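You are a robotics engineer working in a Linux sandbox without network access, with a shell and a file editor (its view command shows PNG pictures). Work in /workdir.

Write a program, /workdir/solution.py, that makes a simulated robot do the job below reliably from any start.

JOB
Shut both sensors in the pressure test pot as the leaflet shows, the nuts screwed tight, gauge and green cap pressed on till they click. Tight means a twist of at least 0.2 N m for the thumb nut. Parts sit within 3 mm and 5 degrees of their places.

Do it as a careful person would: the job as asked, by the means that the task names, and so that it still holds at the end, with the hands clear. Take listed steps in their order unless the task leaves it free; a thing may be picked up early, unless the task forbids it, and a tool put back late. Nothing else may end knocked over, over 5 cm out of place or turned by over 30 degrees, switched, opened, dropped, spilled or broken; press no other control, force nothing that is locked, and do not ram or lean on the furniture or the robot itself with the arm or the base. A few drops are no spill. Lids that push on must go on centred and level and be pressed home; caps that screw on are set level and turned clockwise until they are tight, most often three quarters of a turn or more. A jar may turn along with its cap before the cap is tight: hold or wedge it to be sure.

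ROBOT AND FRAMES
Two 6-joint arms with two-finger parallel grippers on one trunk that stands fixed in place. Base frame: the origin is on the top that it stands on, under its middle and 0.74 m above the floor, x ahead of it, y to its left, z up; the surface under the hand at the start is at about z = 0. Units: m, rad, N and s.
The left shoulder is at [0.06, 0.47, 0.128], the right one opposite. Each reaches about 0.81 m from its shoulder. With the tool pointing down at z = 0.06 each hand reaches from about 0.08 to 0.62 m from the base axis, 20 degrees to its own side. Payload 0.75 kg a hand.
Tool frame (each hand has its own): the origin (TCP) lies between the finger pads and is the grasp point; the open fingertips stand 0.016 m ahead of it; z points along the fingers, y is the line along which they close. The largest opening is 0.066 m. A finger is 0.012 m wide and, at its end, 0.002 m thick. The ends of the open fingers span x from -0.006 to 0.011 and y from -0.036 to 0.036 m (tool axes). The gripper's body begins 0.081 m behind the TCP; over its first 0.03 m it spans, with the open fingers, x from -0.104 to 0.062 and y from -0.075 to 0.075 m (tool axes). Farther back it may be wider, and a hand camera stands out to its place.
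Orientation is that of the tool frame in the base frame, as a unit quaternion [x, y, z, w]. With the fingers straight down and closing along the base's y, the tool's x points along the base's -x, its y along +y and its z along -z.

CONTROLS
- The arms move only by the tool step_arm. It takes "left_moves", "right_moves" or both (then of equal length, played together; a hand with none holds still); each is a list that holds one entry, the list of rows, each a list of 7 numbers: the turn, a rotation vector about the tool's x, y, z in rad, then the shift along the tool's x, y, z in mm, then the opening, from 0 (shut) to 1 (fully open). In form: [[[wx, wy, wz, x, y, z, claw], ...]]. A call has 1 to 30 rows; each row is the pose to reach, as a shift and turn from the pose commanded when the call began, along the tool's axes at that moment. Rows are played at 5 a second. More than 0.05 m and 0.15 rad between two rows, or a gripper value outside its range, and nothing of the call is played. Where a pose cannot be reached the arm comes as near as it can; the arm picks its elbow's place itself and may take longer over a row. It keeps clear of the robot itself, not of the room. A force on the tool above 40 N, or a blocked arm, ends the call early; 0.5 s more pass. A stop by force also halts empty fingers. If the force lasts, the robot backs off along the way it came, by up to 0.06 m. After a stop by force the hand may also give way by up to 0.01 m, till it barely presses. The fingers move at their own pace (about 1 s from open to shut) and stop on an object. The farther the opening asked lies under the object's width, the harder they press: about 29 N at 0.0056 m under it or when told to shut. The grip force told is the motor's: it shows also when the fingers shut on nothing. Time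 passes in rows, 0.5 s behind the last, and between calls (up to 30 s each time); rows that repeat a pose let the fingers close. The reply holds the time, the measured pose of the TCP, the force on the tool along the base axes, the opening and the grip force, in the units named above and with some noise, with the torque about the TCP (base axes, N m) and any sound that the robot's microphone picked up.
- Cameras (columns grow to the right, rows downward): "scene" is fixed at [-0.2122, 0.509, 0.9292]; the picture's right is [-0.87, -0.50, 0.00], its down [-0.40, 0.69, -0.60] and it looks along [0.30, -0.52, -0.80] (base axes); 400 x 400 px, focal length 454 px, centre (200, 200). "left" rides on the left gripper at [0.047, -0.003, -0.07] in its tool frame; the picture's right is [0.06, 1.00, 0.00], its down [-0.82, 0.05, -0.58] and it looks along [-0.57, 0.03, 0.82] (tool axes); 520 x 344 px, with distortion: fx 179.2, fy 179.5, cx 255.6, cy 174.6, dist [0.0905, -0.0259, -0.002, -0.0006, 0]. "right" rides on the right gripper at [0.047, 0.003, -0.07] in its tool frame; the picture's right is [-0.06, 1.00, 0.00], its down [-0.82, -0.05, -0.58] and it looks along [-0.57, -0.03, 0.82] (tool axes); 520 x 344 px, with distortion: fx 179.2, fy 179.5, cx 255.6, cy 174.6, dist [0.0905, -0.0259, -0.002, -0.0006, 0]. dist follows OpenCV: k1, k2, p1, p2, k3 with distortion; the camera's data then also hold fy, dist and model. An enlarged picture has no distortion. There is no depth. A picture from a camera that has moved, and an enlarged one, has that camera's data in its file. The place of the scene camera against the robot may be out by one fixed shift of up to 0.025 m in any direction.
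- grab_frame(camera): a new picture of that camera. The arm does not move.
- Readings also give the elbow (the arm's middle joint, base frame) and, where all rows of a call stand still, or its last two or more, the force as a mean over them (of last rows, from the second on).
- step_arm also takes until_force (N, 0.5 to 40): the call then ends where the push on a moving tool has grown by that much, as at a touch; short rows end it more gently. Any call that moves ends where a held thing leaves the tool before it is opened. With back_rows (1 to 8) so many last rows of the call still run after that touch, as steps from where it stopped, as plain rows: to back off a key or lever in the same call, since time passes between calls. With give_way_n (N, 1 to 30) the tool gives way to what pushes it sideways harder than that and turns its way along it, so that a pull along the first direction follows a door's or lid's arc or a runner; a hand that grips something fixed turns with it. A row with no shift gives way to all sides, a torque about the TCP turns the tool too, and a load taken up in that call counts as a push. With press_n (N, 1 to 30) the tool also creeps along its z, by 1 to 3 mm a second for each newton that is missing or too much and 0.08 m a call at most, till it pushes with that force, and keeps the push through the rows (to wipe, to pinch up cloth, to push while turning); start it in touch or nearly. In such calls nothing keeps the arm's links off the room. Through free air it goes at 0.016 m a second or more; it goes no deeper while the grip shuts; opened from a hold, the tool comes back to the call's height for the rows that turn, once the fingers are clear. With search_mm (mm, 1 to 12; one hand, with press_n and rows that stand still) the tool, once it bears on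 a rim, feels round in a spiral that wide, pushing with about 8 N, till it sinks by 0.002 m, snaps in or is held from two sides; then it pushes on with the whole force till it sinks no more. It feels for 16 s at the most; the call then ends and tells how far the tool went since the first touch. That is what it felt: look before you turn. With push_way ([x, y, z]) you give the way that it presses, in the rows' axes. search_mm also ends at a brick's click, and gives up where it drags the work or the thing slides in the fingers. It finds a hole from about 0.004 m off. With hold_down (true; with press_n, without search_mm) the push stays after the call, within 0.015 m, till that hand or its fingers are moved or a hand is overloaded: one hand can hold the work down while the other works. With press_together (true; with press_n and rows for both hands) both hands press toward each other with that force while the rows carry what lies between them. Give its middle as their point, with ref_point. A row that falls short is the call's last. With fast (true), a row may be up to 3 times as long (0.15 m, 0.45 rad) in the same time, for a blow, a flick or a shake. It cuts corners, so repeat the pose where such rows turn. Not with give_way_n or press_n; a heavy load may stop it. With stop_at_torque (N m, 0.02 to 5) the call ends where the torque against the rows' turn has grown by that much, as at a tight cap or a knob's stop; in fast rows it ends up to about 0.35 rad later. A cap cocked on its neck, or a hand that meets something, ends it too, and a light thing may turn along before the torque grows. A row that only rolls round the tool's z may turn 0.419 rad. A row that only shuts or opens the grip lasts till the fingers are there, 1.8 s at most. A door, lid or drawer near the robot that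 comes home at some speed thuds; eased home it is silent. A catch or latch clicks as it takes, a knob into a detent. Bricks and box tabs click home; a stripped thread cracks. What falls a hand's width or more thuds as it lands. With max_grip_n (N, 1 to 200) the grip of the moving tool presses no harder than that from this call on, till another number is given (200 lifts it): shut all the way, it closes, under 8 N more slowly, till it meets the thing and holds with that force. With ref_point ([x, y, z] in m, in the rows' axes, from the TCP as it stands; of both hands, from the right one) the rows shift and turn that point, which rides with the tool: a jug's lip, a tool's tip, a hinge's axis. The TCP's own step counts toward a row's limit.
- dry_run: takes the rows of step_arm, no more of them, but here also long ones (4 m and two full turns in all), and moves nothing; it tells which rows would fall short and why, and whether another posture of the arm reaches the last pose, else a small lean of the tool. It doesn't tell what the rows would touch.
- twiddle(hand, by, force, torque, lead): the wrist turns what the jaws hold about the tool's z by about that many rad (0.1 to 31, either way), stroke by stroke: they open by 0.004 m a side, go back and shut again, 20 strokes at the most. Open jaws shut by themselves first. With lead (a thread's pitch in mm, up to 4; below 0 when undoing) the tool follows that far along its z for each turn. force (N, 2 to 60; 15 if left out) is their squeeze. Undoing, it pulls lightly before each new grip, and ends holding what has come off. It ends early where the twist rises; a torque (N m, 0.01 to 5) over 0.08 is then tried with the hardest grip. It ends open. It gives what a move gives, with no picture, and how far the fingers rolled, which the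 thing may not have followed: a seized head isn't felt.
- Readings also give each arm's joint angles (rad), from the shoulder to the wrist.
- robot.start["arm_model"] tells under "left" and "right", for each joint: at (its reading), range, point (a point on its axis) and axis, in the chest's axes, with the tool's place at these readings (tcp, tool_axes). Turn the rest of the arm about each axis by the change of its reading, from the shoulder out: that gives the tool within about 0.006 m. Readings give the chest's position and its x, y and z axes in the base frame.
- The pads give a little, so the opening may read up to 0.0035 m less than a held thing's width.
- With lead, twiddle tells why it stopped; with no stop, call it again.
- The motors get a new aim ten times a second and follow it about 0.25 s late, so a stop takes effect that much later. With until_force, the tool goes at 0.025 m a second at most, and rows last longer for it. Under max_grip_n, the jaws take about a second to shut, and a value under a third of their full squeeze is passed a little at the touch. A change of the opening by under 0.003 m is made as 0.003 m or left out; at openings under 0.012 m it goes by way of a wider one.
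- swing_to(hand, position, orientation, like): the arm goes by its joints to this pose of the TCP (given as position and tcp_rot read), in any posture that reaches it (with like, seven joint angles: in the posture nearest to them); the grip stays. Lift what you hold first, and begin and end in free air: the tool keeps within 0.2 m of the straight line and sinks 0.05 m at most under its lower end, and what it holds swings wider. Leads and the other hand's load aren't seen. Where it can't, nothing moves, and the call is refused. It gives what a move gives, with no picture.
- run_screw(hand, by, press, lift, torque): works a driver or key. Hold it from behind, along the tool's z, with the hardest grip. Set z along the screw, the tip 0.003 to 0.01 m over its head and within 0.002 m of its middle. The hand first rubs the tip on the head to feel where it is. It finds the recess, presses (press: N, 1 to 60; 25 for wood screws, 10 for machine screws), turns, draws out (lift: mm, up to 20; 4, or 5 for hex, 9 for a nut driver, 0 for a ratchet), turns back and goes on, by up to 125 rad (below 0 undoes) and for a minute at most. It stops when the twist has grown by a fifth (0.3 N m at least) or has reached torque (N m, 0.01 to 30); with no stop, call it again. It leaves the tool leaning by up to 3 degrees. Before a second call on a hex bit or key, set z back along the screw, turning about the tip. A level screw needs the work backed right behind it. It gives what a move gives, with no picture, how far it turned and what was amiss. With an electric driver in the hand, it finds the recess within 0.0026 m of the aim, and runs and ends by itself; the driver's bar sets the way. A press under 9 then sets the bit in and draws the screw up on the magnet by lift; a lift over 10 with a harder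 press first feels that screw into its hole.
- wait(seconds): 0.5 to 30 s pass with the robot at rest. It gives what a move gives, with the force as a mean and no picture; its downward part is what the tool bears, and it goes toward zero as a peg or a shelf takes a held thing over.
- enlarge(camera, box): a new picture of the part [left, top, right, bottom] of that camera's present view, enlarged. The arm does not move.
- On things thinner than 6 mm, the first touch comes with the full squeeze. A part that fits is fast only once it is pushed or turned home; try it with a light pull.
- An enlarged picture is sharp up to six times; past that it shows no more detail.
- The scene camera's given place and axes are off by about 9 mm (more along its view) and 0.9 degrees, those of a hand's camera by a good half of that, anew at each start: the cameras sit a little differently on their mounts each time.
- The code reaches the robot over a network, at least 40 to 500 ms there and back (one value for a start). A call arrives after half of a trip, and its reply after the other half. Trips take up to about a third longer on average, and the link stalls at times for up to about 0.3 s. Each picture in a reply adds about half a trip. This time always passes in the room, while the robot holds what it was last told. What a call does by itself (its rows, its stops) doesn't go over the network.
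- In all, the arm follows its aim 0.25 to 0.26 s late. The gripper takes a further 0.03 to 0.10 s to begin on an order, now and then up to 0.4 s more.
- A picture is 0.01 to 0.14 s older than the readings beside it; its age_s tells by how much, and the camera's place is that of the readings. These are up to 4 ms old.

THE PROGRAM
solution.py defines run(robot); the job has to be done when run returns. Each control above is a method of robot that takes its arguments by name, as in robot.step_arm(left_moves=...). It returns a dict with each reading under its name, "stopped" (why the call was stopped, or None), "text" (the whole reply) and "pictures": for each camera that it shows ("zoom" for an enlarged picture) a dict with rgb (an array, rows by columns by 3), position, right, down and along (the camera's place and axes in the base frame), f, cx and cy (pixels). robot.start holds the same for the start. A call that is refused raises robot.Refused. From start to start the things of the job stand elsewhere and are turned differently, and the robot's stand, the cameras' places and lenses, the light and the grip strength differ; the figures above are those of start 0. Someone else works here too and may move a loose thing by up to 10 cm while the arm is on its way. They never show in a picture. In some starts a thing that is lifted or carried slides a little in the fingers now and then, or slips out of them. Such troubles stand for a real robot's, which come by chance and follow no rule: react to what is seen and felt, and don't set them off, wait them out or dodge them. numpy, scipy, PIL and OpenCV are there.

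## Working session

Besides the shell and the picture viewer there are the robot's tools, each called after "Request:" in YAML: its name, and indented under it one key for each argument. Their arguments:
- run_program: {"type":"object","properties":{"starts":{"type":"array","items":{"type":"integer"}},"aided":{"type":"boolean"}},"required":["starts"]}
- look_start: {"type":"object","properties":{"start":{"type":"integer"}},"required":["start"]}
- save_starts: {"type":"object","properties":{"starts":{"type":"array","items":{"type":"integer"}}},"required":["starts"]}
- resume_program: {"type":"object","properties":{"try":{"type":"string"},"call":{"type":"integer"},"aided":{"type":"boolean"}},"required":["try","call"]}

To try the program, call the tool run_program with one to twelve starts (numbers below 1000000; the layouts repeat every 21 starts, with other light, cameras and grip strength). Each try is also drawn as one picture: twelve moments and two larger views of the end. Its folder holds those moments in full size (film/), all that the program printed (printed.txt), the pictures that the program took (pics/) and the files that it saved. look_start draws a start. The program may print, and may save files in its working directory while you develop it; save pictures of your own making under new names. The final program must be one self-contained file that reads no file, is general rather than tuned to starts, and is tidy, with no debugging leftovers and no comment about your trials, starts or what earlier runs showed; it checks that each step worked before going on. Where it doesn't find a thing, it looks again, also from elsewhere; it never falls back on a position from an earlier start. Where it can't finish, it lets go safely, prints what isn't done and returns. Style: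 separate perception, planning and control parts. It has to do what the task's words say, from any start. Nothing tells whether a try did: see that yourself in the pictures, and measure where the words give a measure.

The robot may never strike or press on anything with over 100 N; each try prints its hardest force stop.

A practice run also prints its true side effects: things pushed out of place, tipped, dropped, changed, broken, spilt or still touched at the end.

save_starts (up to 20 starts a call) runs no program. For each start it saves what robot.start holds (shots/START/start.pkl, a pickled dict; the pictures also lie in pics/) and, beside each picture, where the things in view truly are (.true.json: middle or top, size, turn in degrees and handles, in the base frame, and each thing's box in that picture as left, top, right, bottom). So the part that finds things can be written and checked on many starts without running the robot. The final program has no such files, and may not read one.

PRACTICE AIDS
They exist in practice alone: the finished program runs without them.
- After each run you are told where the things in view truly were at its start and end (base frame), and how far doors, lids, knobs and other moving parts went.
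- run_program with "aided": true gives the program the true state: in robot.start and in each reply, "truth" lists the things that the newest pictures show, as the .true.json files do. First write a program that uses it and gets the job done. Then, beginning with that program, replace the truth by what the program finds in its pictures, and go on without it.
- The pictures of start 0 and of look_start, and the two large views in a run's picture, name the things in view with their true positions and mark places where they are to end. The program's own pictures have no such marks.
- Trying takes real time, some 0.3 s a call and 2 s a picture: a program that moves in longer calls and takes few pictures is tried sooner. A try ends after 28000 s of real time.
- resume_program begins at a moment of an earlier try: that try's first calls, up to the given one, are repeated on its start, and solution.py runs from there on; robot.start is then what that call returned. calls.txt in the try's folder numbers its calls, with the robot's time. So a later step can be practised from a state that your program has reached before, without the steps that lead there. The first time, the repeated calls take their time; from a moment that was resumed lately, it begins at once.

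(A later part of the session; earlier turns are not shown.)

```bash
cd /workdir && for s in 5 8; do grep -v '\]   look\|votes\|stock\|CHECKP\|errors\|\]    left\|\]    right\|stroke' runs/055_start$s/log.txt | sed -n '/INJECTED upper seal/,$p' | cut -c1-260 | head -24; echo; done; ls runs/055_start5/film; cat src/e_planning.py
```

```text
[306|656s] Trouble: INJECTED upper seal at [224.  99. 143.]
[306|656s] recover upper seal believed [236.19  44.29 149.99] left truth [([0.23, 0.058, 0.08], 87)]
[334|728s] identify upper seal True 4 lead [225.17  64.52  89.02] at [226.12  57.69  78.78] tilt 87 sil 0.10 293/4/t87 93/4/t93 truth [([0.23, 0.058, 0.08], 87)]
[334|728s] Trouble: no hand can bring the upper seal to its place
[334|728s] recover upper seal believed [226.46  53.71  78.59] None truth [([0.23, 0.058, 0.08], 87)]
[359|796s] identify upper seal True 4 lead [225.63  64.12  88.62] at [225.96  57.97  78.79] tilt 87 sil 0.12 236/4/t87 113/4/t93 truth [([0.23, 0.058, 0.08], 87)]
[359|796s] Trouble: no hand can bring the upper seal to its place
[359|796s] recover upper seal believed [226.3   53.99  78.59] None truth [([0.23, 0.058, 0.08], 87)]
[383|860s] identify upper seal False 4 lead [233.18  15.58  40.61] at [225.97  57.92  78.77] tilt 87 sil -0.01  truth [([0.23, 0.058, 0.08], 87)]
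[394|888s] identify upper seal True 4 lead [213.07  31.89  61.69] at [225.97  57.97  79.12] tilt 87 sil 0.15 305/4/t87 131/4/t93 truth [([0.23, 0.058, 0.08], 87)]
[394|888s] Trouble: no hand can bring the upper seal to its place
[394|888s] recover upper seal believed [226.31  53.99  78.92] None truth [([0.23, 0.058, 0.08], 87)]
[427|983s] identify upper seal False 4 lead [250.84   2.84  36.91] at [225.96  57.93  79.09] tilt 87 sil -0.02  truth [([0.23, 0.058, 0.08], 87)]
[447|1043s] Trouble: the upper seal is not to be found
[447|1043s] recover upper seal believed [226.39  53.92  78.92] None truth [([0.23, 0.058, 0.08], 87)]
[461|1083s] identify upper seal False 4 lead [220.38  54.57  48.98] at [226.07  57.91  79.11] tilt 87 sil -0.02  truth [([0.23, 0.058, 0.08], 87)]
[483|1152s] identify upper seal True 4 lead [228.01  60.18  85.09] at [226.12  57.83  78.52] tilt 87 sil 0.14 251/4/t87 truth [([0.23, 0.058, 0.08], 87)]
[483|1152s] Trouble: no hand can bring the upper seal to its place
[483|1152s] recover upper seal believed [226.46  53.85  78.31] None truth [([0.23, 0.058, 0.08], 87)]
[525|1275s] Trouble: the upper seal is not to be found
[525|1275s] recover upper seal believed [226.55  53.84  78.26] None truth [([0.23, 0.058, 0.08], 87)]
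[537|1309s] identify upper seal False 4 lead [242.94  56.68  49.08] at [226.2   57.82  78.45] tilt 87 sil -0.03  truth [([0.23, 0.058, 0.08], 87)]
[547|1342s] identify upper seal False 4 lead [233.03  -4.56   3.08] at [233.03  -4.56  67.42] tilt 45 sil 0.01 -58/0/t45 truth [([0.23, 0.058, 0.08], 87)]
[583|1455s] Trouble: the upper seal is not to be found

[428|857s] Trouble: INJECTED upper seal at [105. -78. 166.]
[428|857s] recover upper seal believed [133.99 -34.11 166.2 ] right truth [([0.126, -0.072, 0.05], 63)]
[474|965s] identify upper seal True 4 lead [120.03 -71.79  54.63] at [121.1  -73.71  49.79] tilt 63 sil 0.06 268/4/t63 truth [([0.126, -0.072, 0.05], 63)]
[474|965s] Trouble: no hand can bring the upper seal to its place
[474|965s] recover upper seal believed [122.02 -70.27  47.97] None truth [([0.126, -0.072, 0.05], 63)]
[496|1029s] identify upper seal True 4 lead [119.2  -59.93  42.39] at [121.02 -73.56  49.86] tilt 63 sil 0.01 284/4/t63 truth [([0.126, -0.072, 0.05], 63)]
[496|1029s] Trouble: no hand can bring the upper seal to its place
[496|1029s] recover upper seal believed [121.94 -70.12  48.04] None truth [([0.126, -0.072, 0.05], 63)]
[533|1127s] identify upper seal False 4 lead [118.06 -75.53  57.64] at [128.72 -50.47   4.  ] tilt 0 sil -0.06  truth [([0.126, -0.072, 0.05], 63)]
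[547|1170s] Trouble: the upper seal is not to be found
[547|1170s] recover upper seal believed [128.72 -50.47   0.  ] None truth [([0.126, -0.072, 0.05], 63)]
[590|1279s] identify upper seal True 4 lead [121.51 -73.19  50.79] at [120.99 -73.96  49.93] tilt 63 sil 0.05 272/4/t63 truth [([0.126, -0.072, 0.05], 63)]
[590|1279s] Trouble: no hand can bring the upper seal to its place
[590|1279s] recover upper seal believed [121.91 -70.52  48.11] None truth [([0.126, -0.072, 0.05], 63)]
[631|1391s] Trouble: the upper seal is not to be found
[631|1391s] recover upper seal believed [121.88 -70.68  48.07] None truth [([0.126, -0.072, 0.05], 63)]
[657|1456s] identify upper seal False 4 lead [118.74 -71.35  56.49] at [131.87 -47.11   4.  ] tilt 0 sil -0.06  truth [([0.126, -0.072, 0.05], 63)]
[680|1512s] Trouble: the upper seal is not to be found
[680|1512s] recover upper seal believed [131.87 -47.11   0.  ] None truth [([0.126, -0.072, 0.05], 63)]
[723|1625s] Trouble: the upper seal is not to be found
[723|1625s] Giving up: Trouble('all tries with the upper seal have failed')
[723|1625s] Traceback (most recent call last):
  File "solution.py", line 2731, in full
    try: job.do()

00_0s.png
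01_42s.png
02_100s.png
03_150s.png
04_214s.png
05_343s.png
06_473s.png
07_743s.png
08_872s.png
09_1025s.png
10_1272s.png
11_1472s.png


# ======================================================================
# Planning: grasps, viewpoints and paths that keep clear of everything.
# ======================================================================

DOWN = turn(y=np.pi)
LEVERS = np.array([500, 500, 400, 200, 250, 120])  # mm that the hand may move for a rad of each joint


class Trouble(Exception):
    """A step cannot go on as planned."""


def leaning(T):
    """The cost of a tool's lean from straight down and of the slant of its jaws, for one pose or several."""
    lean, slant = np.degrees(np.arccos(np.clip(-T[..., 2, 2], -1, 1))), np.degrees(np.arcsin(np.clip(T[..., 2, 1], -1, 1)))
    return np.where((lean > 62) | (abs(slant) > 25), np.inf, (np.maximum(0, lean - 45) / 8) ** 2 + (slant / 12) ** 2)


def worst_of(costs):
    """The highest of some costs; none is worked out after one that is infinite."""
    worst = 0.0
    for cost in costs:
        worst = max(worst, cost)
        if worst == np.inf:
            break
    return worst


class Room:
    """All that one arm has to keep clear of."""

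    FAR = 40.0

    def __init__(self, belief, hand, ignore=(), reserved=()):
        self.belief, self.hand, self.chain = belief, hand, belief.chains[hand]
        carried = belief.carried_by(hand)
        self.load = [(belief.mean[name], belief.parts[name]) for name in carried]
        self.things = [(belief.where(name), shape) for name, shape in belief.parts.items()
                       if name not in carried and name not in ignore] + belief.clutter
        self.robot = MAST + list(reserved)
        if other_than(hand) not in ignore:
            self.robot += belief.arm_bodies(other_than(hand))
        self.pedestal = belief.limbs(hand, self.chain.home)[0]
        self.foot = pose(self.chain.shoulder * (1, 1, 0)), ARM_FOOT
        self.costs = {}

    def gap(self, T, shape, bodies):
        gap = min(self.FAR, apply(T, shape.points)[:, 2].min())
        for B, body in bodies:
            gap = gap_between(T, shape, B, body, gap)
        return gap

    def gaps(self, q, opening):
        """The clearances of the fingers, of the rest of the arm, and of what the hand carries."""
        T, bodies = self.belief.tool_at(self.hand, q), self.things + self.robot
        fingers, palm = gripper(round(opening))
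        _, upper_arm, forearm = self.belief.limbs(self.hand, q)
        own = [self.pedestal, upper_arm]
        read = self.chain.forward(q)[0]
        tips, body = (gap_between(read, shape, *self.foot, self.gap(T, shape, bodies + own))
                      for shape in (fingers, palm))
        load = min([self.FAR] + [self.gap(T @ held, shape, bodies + own + [self.foot]) for held, shape in self.load])
        return np.array([tips, min(body, self.gap(*forearm, bodies)), load])

    def strain(self, q):
        """How awkward a posture is: near a joint's limit, stretched out, or with a straight wrist."""
        wrist = self.chain.forward(q)[2][4]
        stretch = length(wrist - self.chain.shoulder)
        margin = min(self.chain.margin(q), q[4] * np.sign(self.chain.home[4]) - 0.25)
        if margin < 0.1 or stretch > 597:
            return np.inf
        return max(0.0, 0.45 - margin) * 6 + (max(0.0, stretch - 530) / 35) ** 2

    def cost(self, T, opening, low, high, daring=0.0, way=UP):
        """How bad it is to work between these heights over T; `daring` takes from the clearances that are due."""
        key = T.tobytes(), opening, low, high, daring
        if key not in self.costs:
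            cramps = (self.cramp(pose(height * way) @ T, opening, daring)
                      for height in np.linspace(low, high, 2 + int(high - low) // 60))
            self.costs[key] = leaning(T) + (worst_of(cramps) if leaning(T) < np.inf else 0.0)
        return self.costs[key]

    def cramp(self, T, opening, daring):
        """How strained and hemmed in the arm is with the tool at T."""
        q = self.belief.joints_for(self.hand, T)
        if q is None or self.strain(q) == np.inf:
            return np.inf
        fingers, arm, _ = self.gaps(q, opening)
        if fingers < 0.3 - daring or arm < 3 - daring:
            return np.inf
        return self.strain(q) + max(0.0, 3 - fingers) + (max(0.0, 25 - arm) / 9) ** 2

    def sweep(self, T, opening, rise):
        """The widest span of the wrist's roll through which the hand is clear at T, and the strain over T."""
        q, raised = (self.belief.joints_for(self.hand, shift(z=height) @ T) for height in (0, rise))
        if q is None or raised is None:
            return 0.0, 0.0, np.inf
        rolls = np.linspace(-2.7, 2.7, 19)
        clear = [np.all(self.gaps(self.chain.rolled(q, roll), opening)[:2] > (0.3, 12)) for roll in rolls]
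        spans = [[roll for roll, _ in group] for free, group in itertools.groupby(zip(rolls, clear), lambda x: x[1]) if free]
        widest = max(spans, key=len, default=[0.0])
        return widest[0], widest[-1], max(self.strain(self.chain.rolled(posture, 0.0)) for posture in (q, raised))

    def is_clear(self, path, opening, needed):
        for a, b in zip(path, path[1:]):
            count = int(np.abs(b - a) @ LEVERS / 18) + 1
            for k in sorted(range(1, count + 1), key=lambda k: -(k & -k)):
                if np.any(self.gaps(a + (b - a) * k / count, opening) < needed):
                    return False
        return True

    def raised(self, q, height):
        """The posture with the tool lifted to this height, and drawn in as far as that takes."""
        T = self.belief.tool_at(self.hand, q)
        inward = unit((self.chain.shoulder - T[:3, 3]) * (1, 1, 0))
        for back in range(0, 200, 20):
            lifted = self.belief.joints_for(self.hand, pose(max(0, height - T[2, 3]) * UP + back * inward) @ T, q)
            if lifted is not None and self.strain(lifted) < 3:
                return lifted
        return q

    def arches(self, start, goal):
        """Joint paths that go up, across and down, the low ones first."""
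        lowest = min(self.belief.tool_at(self.hand, q)[2, 3] for q in (start, goal))
        return [[start, self.raised(start, lowest + rise), self.raised(goal, lowest + rise), goal]
                for rise in (0, 30, 60, 90, 120, 160, 200, 250)]

    def detour(self, start, goal, is_clear):
        """Grows a tree of clear paths from each end until the two meet. Gives the joined path, or None."""
        rng, trees = np.random.default_rng(0), ([[start]], [[goal]])
        for number in range(1500):
            tree, facing = trees[number % 2], trees[1 - number % 2]
            aim = rng.normal(start + (goal - start) * rng.uniform(0, 1, 6), 0.5)
            path = min(tree, key=lambda path: length((aim - path[-1]) * LEVERS))
            q = path[-1] + (aim - path[-1]) * min(1.0, rng.uniform(20, 150) / length((aim - path[-1]) * LEVERS))
            if self.strain(q) < 3 and is_clear([path[-1], q]):
                tree.append(path + [q])
                rest = min(facing, key=lambda path: length((q - path[-1]) * LEVERS))
                if is_clear([q, rest[-1]]):
                    return straightened((tree[-1] + rest[::-1])[::(-1) ** number], is_clear)
        return None

    def route(self, goal, opening):
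        """Joint waypoints of a clear way to the goal, with as wide a margin as can be had."""
        start = self.belief.joints[self.hand]
        if self.gaps(goal, opening).min() < 0:
            raise Trouble('the %s hand has no room where it has to go' % self.hand)
        ends, arches = np.minimum(self.gaps(start, opening), self.gaps(goal, opening)), self.arches(start, goal)
        for margin in (24, 14, 7, 3, 0):
            is_clear = functools.partial(self.is_clear, opening=opening, needed=np.minimum(margin, ends - 2))
            path = next(filter(is_clear, arches), None) or margin < 10 and self.detour(start, goal, is_clear)
            if path:
                return path[1:]
        raise Trouble('the %s hand has no clear way' % self.hand)

    def viewpoint(self, target, distances, elevations, heading=None, turns=(0, 20, -20, 40, -40)):
        """A free posture from which the hand's camera sees the target; the first choices are preferred."""
        if heading is None:
            heading = bearing(target - self.chain.shoulder)
        eye = self.belief.mean[self.hand + ' camera'][:3, 3]
        choices = sorted(itertools.product(*map(enumerate, (distances, elevations, turns))),
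                         key=lambda choice: sum(rank for rank, _ in choice))
        for (_, distance), (_, elevation), (_, swing) in choices:
            way = heading + swing * DEG
            sight = compass(way) * np.cos(elevation * DEG) - UP * np.sin(elevation * DEG)
            T = pose(target - distance * sight) @ turn(z=way) @ DOWN @ turn(y=(elevation - 72) * DEG) @ pose(-eye)
            q = self.belief.joints_for(self.hand, T)
            if q is not None and self.strain(q) < 1 and self.gaps(q, OPEN).min() >= 30:
                return q
        return None


def straightened(path, is_clear):
    """The path without the waypoints that it can do without."""
    if len(path) < 3:
        return path
    last = next(k for k in range(len(path) - 1, 0, -1) if k == 1 or is_clear([path[0], path[k]]))
    return path[:1] + straightened(path[last:], is_clear)


def way_back(chain, T):
    """The tool's way from T, for each mm of height: up between the pads, or along the fingers where the arm's foot
    overhangs."""
    overhung = length((T[:3, 3] - chain.shoulder)[:2]) < 155 and T[2, 2] < -0.5
    way = T[:3, 2] if overhung else UP - T[2, 1] * T[:3, 1]
    return way / way[2] if abs(way[2]) > 0.1 else UP


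def way_out(belief, name):
    """The shifts that lift a gripped part. From under the rim of the arm's foot it is first drawn out."""
    hand = belief.parents[name]
    chain, T = belief.chains[hand], belief.where(name)
    spokes = (apply(T, belief.parts[name].points) - chain.shoulder) * (1, 1, 0)
    depth = ARM_FOOT.high[0] - np.linalg.norm(spokes, axis=1).min()
    way = way_back(chain, belief.where(hand))
    return [9 * UP + depth * unit(spokes.mean(axis=0)), 23 * way] if depth > 0 else [32 * way]


def fingers_down(way, lean):
    """The tool's pose with its fingertips at the origin, turned and leaning by so many degrees."""
    return turn(z=way * DEG) @ DOWN @ turn(y=lean * DEG) @ pose(-FINGERTIP)


class Handling:
    """How a kind of part is taken: the fingertips go to one of `points`, best the first, and close along one of
    `bearings`. The part looks the same `folds` times in a turn."""

    def __init__(self, width, points, bearings=(0, 180), leans=(0, 15, -15, 22, -22, 30, -30, 38, -38, 43), folds=24,
                 spare=14.0, slack=8.0, headroom=55.0):
        self.width, self.folds, self.headroom = width, folds, headroom
        self.opening, self.loose = min(OPEN, width + spare), width + min(spare, slack)
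        self.styles = sorted(
            (((lean / 15) ** 2 * 0.5 + (abs(wrap(way, 180)) / 15 if folds == 2 else 0)
              + length(np.subtract(point, points[0])) / 10, shift(*point) @ fingers_down(way, lean))
             for point, way, lean in itertools.product(points, bearings, leans)), key=lambda style: style[0])
        self.toppled_styles, self.rests = self.styles, [0]

    def when_toppled(self, cores, depth, steepest, rests, bearings=(0,)):
        """A toppled part is taken from any side up to `steepest` from its top, with the fingertips `depth` beyond
        one of its `cores`. It can be set down tilted by any of `rests`."""
        self.rests = rests
        self.toppled_styles = sorted(
            ((2.0 * (beyond < depth) + abs(lean) / 60, shift(*core) @ fingers_down(way, lean) @ shift(z=beyond))
             for core, way, lean, beyond in itertools.product(
                cores, bearings, np.arange(-steepest, steepest + 1, 7.5), (depth, depth / 5))), key=lambda style: style[0])
        return self

    def spins(self):
        return np.array([turn(z=2 * np.pi * k / self.folds) for k in range(self.folds)])


HANDLING = {
    'base': Handling(6.0, [RODS[0] + 50 * UP], range(0, 360, 30), (0,), folds=1, headroom=110),
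    'lower seal': Handling(7.0, [(0, 49, 2.0)], leans=(-9,), folds=36),
    'cradle': Handling(7.2, [(x, 0, 14.5) for x in (0, 7, 14, 21)], leans=(0, 3, -3, 8, -8, 17, -17), folds=2,
                       spare=7.5, slack=5),
    'sensor': Handling(8.5, [(0, 0, 51)], (0, 180, 20, 200, -20, 160, 45, 225, -45, 135), folds=2, slack=4)
    .when_toppled([(0, 0, 44), (0, 0, 52)], 3, 90, [0, 90], range(0, 180, 30)),
    'barrel': Handling(4.7, [(0, 47.65, 72)]).when_toppled([(0, 47.65, 82)], 3, 60, [0], (0, 180)),
    'upper seal': Handling(8.6, [(0, 49.7, 3.0)], leans=(0, 10, -10)),
    'lid': Handling(21.8, [(0, 0, 19)], range(0, 120, 20), folds=3),
    'nut': Handling(24.7, [(0, 0, 5)], [0]).when_toppled([(0, 0, 10)], 5, 180, [0, 90]),
    'gauge': Handling(49.8, [(0, 0, 25)], [0]).when_toppled([(0, 0, 31.5)], 7, 180, [44.4, 90]),
    'cap': Handling(13.4, [(0, 0, 7)], [0], (15, 20, -25, -30, 30, -35, 45, -45, -55), folds=36)
    .when_toppled([(0, 0, 8.5)], 3, 180, [0, 90]),
}


class Seat:
    """A part's place in the pot's frame. It comes down from `rise` above it, may first touch at `rim`,
    and goes without force as far as `drop`. Let go, it stays at `rest`. If it cannot be felt to go in,
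    it is enough that it is `centred` so closely."""

    def __init__(self, place, rise, rim, drop=0.0, rest=0.0, clicks=False, tipped=0.0, centred=0.0):
        self.place, self.rise, self.rim, self.drop, self.rest = place, rise, rim, drop, rest
        self.clicks, self.tipped, self.centred = clicks, tipped, centred
        self.lowest = 0.0 if clicks else drop + 0.5

    def tipping(self, grasp):
        """How the part is tipped about the fingertips as it comes down: its far side hangs lower."""
        grip = apply(grasp, FINGERTIP) * (1, 1, 0)
        return pose(grip) @ turn(*np.cross(unit(grip), UP) * self.tipped * DEG) @ pose(-grip)


NUTS = ['nut 1', 'nut 2', 'nut 3']
SEATS = {
    'lower seal': Seat(shift(z=14), 128, 12, 11.2, tipped=4.5),
    'cradle': Seat(shift(z=26), 116, 3),
    'sensor 1': Seat(shift(y=SLOT, z=33), 109, 13),
    'sensor 2': Seat(shift(y=-SLOT, z=33), 109, 13),
    'barrel': Seat(shift(z=20), 122, 6),
    'upper seal': Seat(shift(z=104.3), 38, 5.9, 3.8, centred=0.7),
    'lid': Seat(shift(z=107.8), 35, 16.2),
    **{name: Seat(shift(*rod[:2], 121.0), 28, 9.0, 5.8, 6.0) for name, rod in zip(NUTS, RODS)},
    'gauge': Seat(shift(z=132.0), 35, 10.8, 1.8, clicks=True),
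    'cap': Seat(shift(*INLET[:2], 24.1), 25, 11, 7.5, clicks=True),
}
ON_TABLE = Seat(np.eye(4), 30, 0)
UNSTEADY = ('sensor', 'gauge')


def rooms_for(belief, name):
    """What each hand has to keep clear of when it takes this part, once the other hand has made way."""
    return [Room(belief, hand, ignore=(name, other_than(hand))) for hand in HANDS]


def plan_transfer(rooms, name, source, place, seat, daring=0.0):
    """The best hand, its pose against the part, and the part's pose at its place; or None."""
    handling = HANDLING[kind_of(name)]
    styles = handling.styles if is_upright(source) and is_upright(place) else handling.toppled_styles
    spins, best, lowest = handling.spins(), None, np.inf

    def taking(room, style):
        return [room.cost(T, handling.opening, 0, handling.headroom, daring, way_back(room.chain, T))
                for T in source @ spins @ style]

    def putting(room, style):
        return [room.cost(T, handling.loose, seat.lowest, seat.rise) for T in place @ spins @ seat.tipping(style) @ style]

    for room, (awkwardness, style) in itertools.product(rooms, styles):
        if (awkwardness + sum(leaning(T @ spins @ style).min() for T in (source, place)) >= lowest
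                or awkwardness + min((taking if seat is ON_TABLE else putting)(room, style)) >= lowest):
            continue
        ends = zip(spins, taking(room, style)), zip(spins, putting(room, style))
        for (first, cost), (last, more) in itertools.product(*ends):
            roll = wrap(bearing((place @ last)[:3, 0]) - bearing((source @ first)[:3, 0]))
            total = awkwardness + cost + more + 0.1 * abs(roll)
            if total < lowest:
                best, lowest = (room.hand, first @ style, place @ last @ inverse(first)), total
    return best


def has_room(belief, name, T, margin):
    """Whether the part at T would be this far from the mast and from all else on the table."""
    others = [(belief.where(other), shape) for other, shape in belief.parts.items() if other != name]
    return all(gap_between(T, belief.parts[name], *body, margin) >= margin for body in MAST + belief.clutter + others)


def table_spots(belief, name, tilt):
    """Free poses on the table for a part tilted by so many degrees: close by, or near the pot."""
    T, shape = belief.where(name), belief.parts[name]
    rest = turn(x=tilt * DEG) @ pose(-shape.middle)
    rest = shift(z=-apply(rest, shape.points)[:, 2].min()) @ rest
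    here = shift(*T[:2, 3]) @ turn(z=bearing(T[:3, 0])) @ rest
    close = [pose(far * compass(way * DEG)) @ here for far in (18, 28, 40) for way in range(0, 360, 30)
             if belief.parents[name] is None and not tilt and is_upright(T)]
    yaws = range(0, 360, 45) if tilt else (0, 90, 45, 135) if HANDLING[kind_of(name)].folds == 2 else (0,)
    rng = np.random.default_rng(0)
    grid = sorted(itertools.product(range(100, 380, 35), range(-315, 350, 35), yaws),
                  key=lambda spot: length(np.subtract(spot[:2], (220, 0))) + rng.uniform(0, 150))
    grid = [shift(x, y) @ turn(z=yaw * DEG) @ rest for x, y, yaw in grid if length(T[:2, 3] - (x, y)) > 30]
    for spots, margin in ((close, 5), (grid, 50), (grid, 20)):
        yield from itertools.islice((spot for spot in spots if has_room(belief, name, spot, margin)), 24)


def stopovers(belief, name, place, seat):
    """Poses on the table from which a part can be brought to its place; for a toppled one, then any free pose."""
    rooms, T = rooms_for(belief, name), belief.where(name)
    tilts = [tilt for tilt in HANDLING[kind_of(name)].rests if abs(tilt - tilt_of(T) / DEG) < 115]
    for tilt in tilts:
        yield from itertools.islice((spot for spot in table_spots(belief, name, tilt)
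                                     if plan_transfer(rooms, name, spot, place, seat)), 12)
    for tilt in [] if is_upright(T) else tilts:
        yield from itertools.islice(table_spots(belief, name, tilt), 12)


def plan_relay(belief, name, place, seat, daring=0.0):
    """A transfer to a spot on the table from which the part can be brought to its place; or None."""
    transfer = functools.partial(plan_transfer, rooms_for(belief, name), name, belief.where(name))
    if transfer(belief.where(name), ON_TABLE, daring) is None:
        return None
    return next(filter(None, (transfer(T, ON_TABLE, daring) for T in stopovers(belief, name, place, seat))), None)


def plan_fetching(belief, name, place, seat):
    """A transfer of a part to its place or else to a stopover, as little daring as can be; and whether it is direct.
    A part that would not stand firmly on the table goes there only as the last resort."""
    choices = [(relayed, daring) for daring in (0.0, 3.0, 7.0) for relayed in (False, True)]
    for relayed, daring in sorted(choices) if kind_of(name) in UNSTEADY else choices:
        plan = (plan_relay(belief, name, place, seat, daring) if relayed
                else plan_transfer(rooms_for(belief, name), name, belief.where(name), place, seat, daring))
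        if plan is not None:
            return plan, not relayed
    raise Trouble('no hand can bring the %s to its place' % name)


def plan_parking(belief, name, place, seat):
    """A pose on the table for a held part, from which it can be brought to its place; or None."""
    poses = (plan_placing(belief, name, spot, ON_TABLE) for spot in stopovers(belief, name, place, seat))
    return next((T for T in poses if T is not None), None)


def plan_placing(belief, name, place, seat):
    """The best pose at its place for a part as it sits in the hand; or None."""
    handling, hand = HANDLING[kind_of(name)], belief.parents[name]
    room, grasp = Room(belief, hand, ignore=(other_than(hand),)), inverse(belief.mean[name])
    poses = [place @ spin for spin in handling.spins()]
    costs = [room.cost(T @ seat.tipping(grasp) @ grasp, handling.loose, seat.lowest, seat.rise, daring=3.0)
             + 2 * (T is not poses[0]) for T in poses]
    return poses[np.argmin(costs)] if min(costs) < np.inf else None


def plan_tamping(belief, name, daring=0.0):
    """The best hand and its pose in the pot's frame to press a ring down, near the ring's highest side; or None."""
    seat, base = SEATS[name], belief.where('base')
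    highest, top = bearing(-belief.between('base', name)[:3, 2]), SHAPES[name].high[2] + 1.5
    styles = sorted(((aside / 15) ** 2 + (lean / 20) ** 2, aside, way, lean) for aside, way, lean in itertools.product(
        range(-50, 51, 10), range(0, 360, 45), range(-40, 41, 10)))
    best, lowest = None, np.inf
    for room in rooms_for(belief, name):
        for awkwardness, aside, way, lean in styles:
            if awkwardness >= lowest:
                break
            T = (seat.place @ turn(z=highest + aside * DEG) @ shift(49.5 + 2.5 * abs(np.cos(way * DEG)), 0, top)
                 @ fingers_down(way, lean))
            total = awkwardness + room.cost(base @ T, 0, 0, seat.rise, daring)
            if total < lowest:
                best, lowest = (room.hand, T), total
    return best
```

```bash
cd /workdir && cat ed.py; cat dev_tail.py | head -120; cat t68.py; cat rr.py; cat mk.sh; cat x.py
```

```text
def sub(f,a,b,n=1):
    s=open(f).read(); assert s.count(a)>=1,(f,a); assert n!=1 or s.count(a)==1,(f,a,s.count(a)); open(f,'w').write(s.replace(a,b))
def between(f,a,b,new):
    s=open(f).read(); i=s.index(a); j=s.index(b,i) if b else len(s); open(f,'w').write(s[:i]+new+s[j:])
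A,B_,C,D,E_,F,G=['/workdir/src/%s.py'%n for n in 'a_geometry b_parts c_perception d_finder e_planning f_control g_job'.split()]

# ---------------------------------------------------------------- dev reporting
ROBOT=None; LOG=None; _print=print
def say(*a):
    _print('[%d|%.0fs]'%(ROBOT.n,ROBOT.t),*a,file=LOG,flush=True)
def print(*a):
    say(*a); _print('[%d]'%ROBOT.n,*a)
def truth_for(B,name):
    c=[t for t in ROBOT.last if TN.get(t['name'])==kind_of(name)]
    if not c: return {}
    mid=apply(B.where(name),SHAPES[kind_of(name)].middle)
    t=min(c,key=lambda t:length(np.array(t['centre'])*1000-mid))
    return {k:v for k,v in t.items() if k in('centre','tilt','yaw','foot_top_z')}
FITS=[]
@patch(Eyes,'good')
def _(orig,self,fit):
    ok=orig(self,fit); FITS.append((fit,ok)); return ok
def show_fits(tag,names):
    last={f.name:(f,ok) for f,ok in FITS}
    say(tag,' '.join('%s%s:%d/%.2f/%.0f'%('' if ok else '!',n,f.count,f.share,f.surprise) for n,(f,ok) in last.items() if n in names or (f.count>=20 and not ok and f.share<0.3)))
    if FITS:
        im=np.clip(FITS[0][0].view.colour,0,255).astype(np.uint8)
        for n,(f,ok) in last.items():
            if hasattr(f,'outline'):
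                for p,a in zip(f.outline.pixels,f.agreeing): cv2.circle(im,tuple(np.round(p*16).astype(int)),14,((0,255,0) if ok else (255,255,0)) if a else (255,0,255),-1,cv2.LINE_AA,4)
        cv2.imwrite('fit_%03d.jpg'%ROBOT.n,im[...,::-1])
@patch(Eyes,'look')
def _(orig,self,camera,*names):
    FITS.clear(); seen=orig(self,camera,*names); show_fits('  look '+camera,names); return seen
@patch(Finder,'take_stock')
def _(orig,self,view,*a):
    FITS.clear(); orig(self,view,*a); show_fits('  stock '+view.camera,()); say('  votes',{n:v for n,v in self.votes.items() if n in self.belief.parts})
@patch(Arm,'settle')
def _(orig,self,T,within,*a,**k):
    n=ROBOT.n; r=orig(self,T,within,*a,**k); o,an=self.miss(T)
    if not r: say('  settle',within,r,'tries',ROBOT.n-n,o,'%.2f deg'%(an/DEG))
    return r
@patch(Arm,'approach')
def _(orig,self,T,beyond=0.0,free=True,way=UP):
    r=orig(self,T,beyond,free,way)
    if beyond:
        for n in self.belief.carried_by(self.hand): say('  peck',n,JOB.offset(n),'F',self.reply[self.hand+'_contact_force'])
    return r
@patch(Arm,'push')
def _(orig,self,T,force,point):
    r=orig(self,T,force,point); o,an=self.miss(T)
    say('  push',force,[JOB.offset(n) for n in self.belief.carried_by(self.hand)],'miss',o,'%.2f deg'%(an/DEG),'F',self.reply[self.hand+'_contact_force'],self.heard); return r
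@patch(Job,'pick')
def _(orig,self,name,plan,seat):
    hand,grasp,place=plan; T=self.belief.where(name)@grasp
    say('pick',name,hand,'at',T[:3,3],'lean %.0f'%((np.pi-tilt_of(T))/DEG),'to',place[:3,3])
    arm=orig(self,name,plan,seat)
    say('held: width %.1f'%arm.width,'vs plan',step_of(grasp@self.belief.mean[name])*DM); return arm
@patch(Job,'tamp')
def _(orig,self,name):
    print('tamp',name,self.offset(name),'%.1f'%(tilt_of(self.belief.between('base',name))/DEG)); orig(self,name); say('tamped',self.offset(name))
@patch(Job,'inspect')
def _(orig,self,arm,name):
    B=self.belief; before=B.between('base',name)
    try: orig(self,arm,name)
    finally: say('inspect',name,self.offset(name),'tilt %.2f'%(tilt_of(B.between('base',name))/DEG),'change',step_of(inverse(before)@B.between('base',name))*DM)
@patch(Job,'release')
def _(orig,self,arm,name,*a):
    say('release',name,name!='base' and self.offset(name),'F',arm.reply[arm.hand+'_contact_force']); return orig(self,arm,name,*a)
@patch(Job,'stroke')
def _(orig,self,arm,name,low,angle,*a,**k):
    k0=len(ROBOT.log); B=self.belief; b0=B.where('base')
    try: return orig(self,arm,name,low,angle,*a,**k)
    finally:
        rs=[r for n,kind,kw,r in ROBOT.log[k0:] if 'stop_at_torque' in kw]
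        if rs: r=rs[-1]; say('stroke',name,arm.hand,'low %.1f by %.2f turned %.2f'%(low,angle,arm.chain.handed*r[arm.hand+'_joint angles'][6]-low),'w %.1f'%(r[arm.hand+'_gripper_width']*1e3),'Tz',r[arm.hand+'_ft_torque'][2],'stop' if r['stopped'] else '','gap %.2f'%self.gap_under(name),'pot',(step_of(inverse(b0)@B.where('base'))*DM)[2:5],'lid tilt %.1f'%(tilt_of(B.between('base','lid'))/DEG))
@patch(Job,'attempt')
def _(orig,self,step,name):
    B=self.belief; checkpoint(self,'%02d'%len(self.steps)); say('=====',self.steps[0][0])
    try: orig(self,step,name)
    finally:
        finish(self,False)
        if name=='base': say('DONE? base',B.where(name)[:3,3],truth_for(B,name))
        elif name in B.parts: say('DONE?',name,self.offset(name),'tilt %.1f'%(tilt_of(B.between('base',name))/DEG),'yaw %.1f'%(bearing(B.between('base',name)[:3,0])/DEG),'truth',truth_for(B,name))
@patch(Finder,'review')
def _(orig,self,views):
    r=orig(self,views); say('review %.2f'%r); return r
@patch(Job,'get_bearings')
def _(orig,self):
    if self.finder is None:
        orig(self); report(self)
def report(job):
    B=job.belief; out=[]
    for n in B.parts:
        c=[truth_pose(t) for t in ROBOT.truth[::-1] if TN.get(t['name'])==kind_of(n)]
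        if c: out.append('%s %s'%(n,np.round((B.where(n)-min(c,key=lambda T:length(T[:3,3]-B.where(n)[:3,3])))[:3,3],0)))
    say('errors',' '.join(out))
    for h in HANDS: say('  ',h,B.mean[h+' joints']/DEG,'cam',step_of(inverse(B.mounts[h])@B.mean[h+' camera'])*DM,'fr',job.arms[h].friction.state.T[0]*1e3,job.arms[h].friction.state.T[1])
def checkpoint(job,tag):
    B=job.belief
    st=dict(n=ROBOT.n,belief={k:v for k,v in B.__dict__.items() if k not in('chains','parts','cache','clutter')},clutter=[T for T,_ in B.clutter],parts=list(B.parts),start={k:v for k,v in FIRST.items()},
            arms={h:dict(command=a.command,opening=a.opening,fs=a.friction.state,fc=a.friction.cov) for h,a in job.arms.items()},
            extra={k:v for k,v in job.__dict__.items() if k not in('belief','eyes','arms','robot','finder','steps')},left=len(job.steps),votes=job.finder.votes,tables=job.finder.tables)
    pickle.dump(st,open('cp_%s.pkl'%tag.replace(' ','_'),'wb')); say('CHECKPOINT',tag)
def begin(robot,resume=None):
    global ROBOT,FIRST,LOG,JOB
    LOG=open('log.txt','w'); ROBOT=Logged(robot); FIRST=robot.start
    if not resume:
        JOB=Job(ROBOT); return JOB
    st=pickle.load(open(resume,'rb')); FIRST=ROBOT.start=st['start']; ROBOT.n=st['n']
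    JOB=job=Job(ROBOT); B=job.belief; B.__dict__.update(st['belief']); B.parts={n:SHAPES[kind_of(n)] for n in st['parts']}; job.__dict__.update(st['extra']); B.clutter=[(T,SEAL_REST) for T in st.get('clutter',[])]
    job.finder=Finder(B,job.eyes); job.finder.votes=st.get('votes') or {n:3 for n in B.parts}; job.steps=job.steps[-st.get('left',0):]; job.finder.tables=st.get('tables',{})
    for h,a in job.arms.items():
        d=st['arms'][h]; a.command,a.opening,a.friction.state,a.friction.cov=d['command'],d['opening'],d['fs'],d['fc']
    return job
@patch(Job,'recover')
def _(orig,self,name,variant):
    say('recover',name,'believed',self.belief.where(name)[:3,3],self.belief.parents[name],'truth',[(t['centre'],t['tilt']) for t in ROBOT.last if TN.get(t['name'])==kind_of(name)]); orig(self,name,variant)
@patch(Finder,'identify')
def _(orig,self,name,views,point):
    ok=orig(self,name,views,point); m,poses,out=self.debug; T=self.belief.where(name)
    say('identify',name,ok,len(views),'lead',point,'at',apply(T,SHAPES[kind_of(name)].middle),'tilt %.0f'%(tilt_of(T)/DEG),'sil %.2f'%m[0][0],' '.join('%.0f/%d/t%.0f'%(s,g,tilt_of(me[name])/DEG) for s,g,me,_ in sorted(out,key=lambda o:-o[0])),'truth',[(t['centre'],t['tilt']) for t in ROBOT.last if TN.get(t['name'])==kind_of(name)]); return ok
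@patch(Job,'set_aside')
def _(orig,self,arm,name):
    orig(self,arm,name); T=self.belief.where(name); say('set aside',name,apply(T,SHAPES[kind_of(name)].middle),'tilt %.0f'%(tilt_of(T)/DEG),truth_for(self.belief,name))
from rr import *
run,n1=sys.argv[1],int(sys.argv[2])
def setup(M,job):
    M.inject(job,['cap'],0.05,0.6)
    @M.patch(M.Room,'route')
    def _(orig,self,goal,opening):
        try: return orig(self,goal,opening)
        except M.Trouble:
            M.checkpoint(job,'noway_%s_%d'%(run,M.ROBOT.n)); B=self.belief; q=B.joints[self.hand]
            print('NOWAY',M.ROBOT.n,self.hand,'q',q,'goal',goal,'gaps',self.gaps(q,opening),self.gaps(goal,opening),opening,B.where(self.hand)[:3,3],B.tool_at(self.hand,goal)[:3,3])
            pickle.dump((self.hand,goal,opening),open('noway_%s_%d.pkl'%(run,M.ROBOT.n),'wb')); raise
M,job=rerun('/workdir/old/sol_054.py',run,'01',n1,setup)
# replays a logged run through a dev build from a checkpoint; returns the module and job at the given call
import lab, pickle, sys, os, types, cv2, glob
class End(BaseException): pass
class Fake:
    class Refused(Exception): pass
    def __init__(s,run,n0,n1,start): s.L=[x for x in lab.replay(run) if n0<x[0]<=n1]; s.start=start
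    def __getattr__(s,k):
        def call(**kw):
            if not s.L: raise End()
            n,kind,_,r=s.L.pop(0); assert kind==k,(n,kind,k)
            r=dict(r)
            if kind=='enlarge': r['pictures']={'zoom':lab.picture(r)}
            return r
        return call
def rerun(sol,run,tag,n1,setup=None):
    M=types.ModuleType('sol'); exec(compile(open(sol).read(),sol,'exec'),M.__dict__); sys.modules['<run_path>']=M; sys.modules['sol']=M
    cp=glob.glob('/workdir/runs/%s/cp_%s.pkl'%(run,tag))[0]; st=pickle.load(open(cp,'rb'))
    os.makedirs('/tmp/rr',exist_ok=True); os.chdir('/tmp/rr')
    job=M.begin(Fake(run,st['n'],n1,st['start']),cp)
    if setup: setup(M,job)
    try: job.do()
    except End: pass
    except M.Trouble as t: print('ended',t)
    os.chdir('/workdir'); return M,job
#!/bin/bash
# mk.sh experiment.py : builds solution.py = src + dev harness + experiment
cd /workdir; cat src/*.py dev_head.py dev_tail.py $1 > solution.py; python3 -c "import solution"
def run(robot): full(begin(robot))
```

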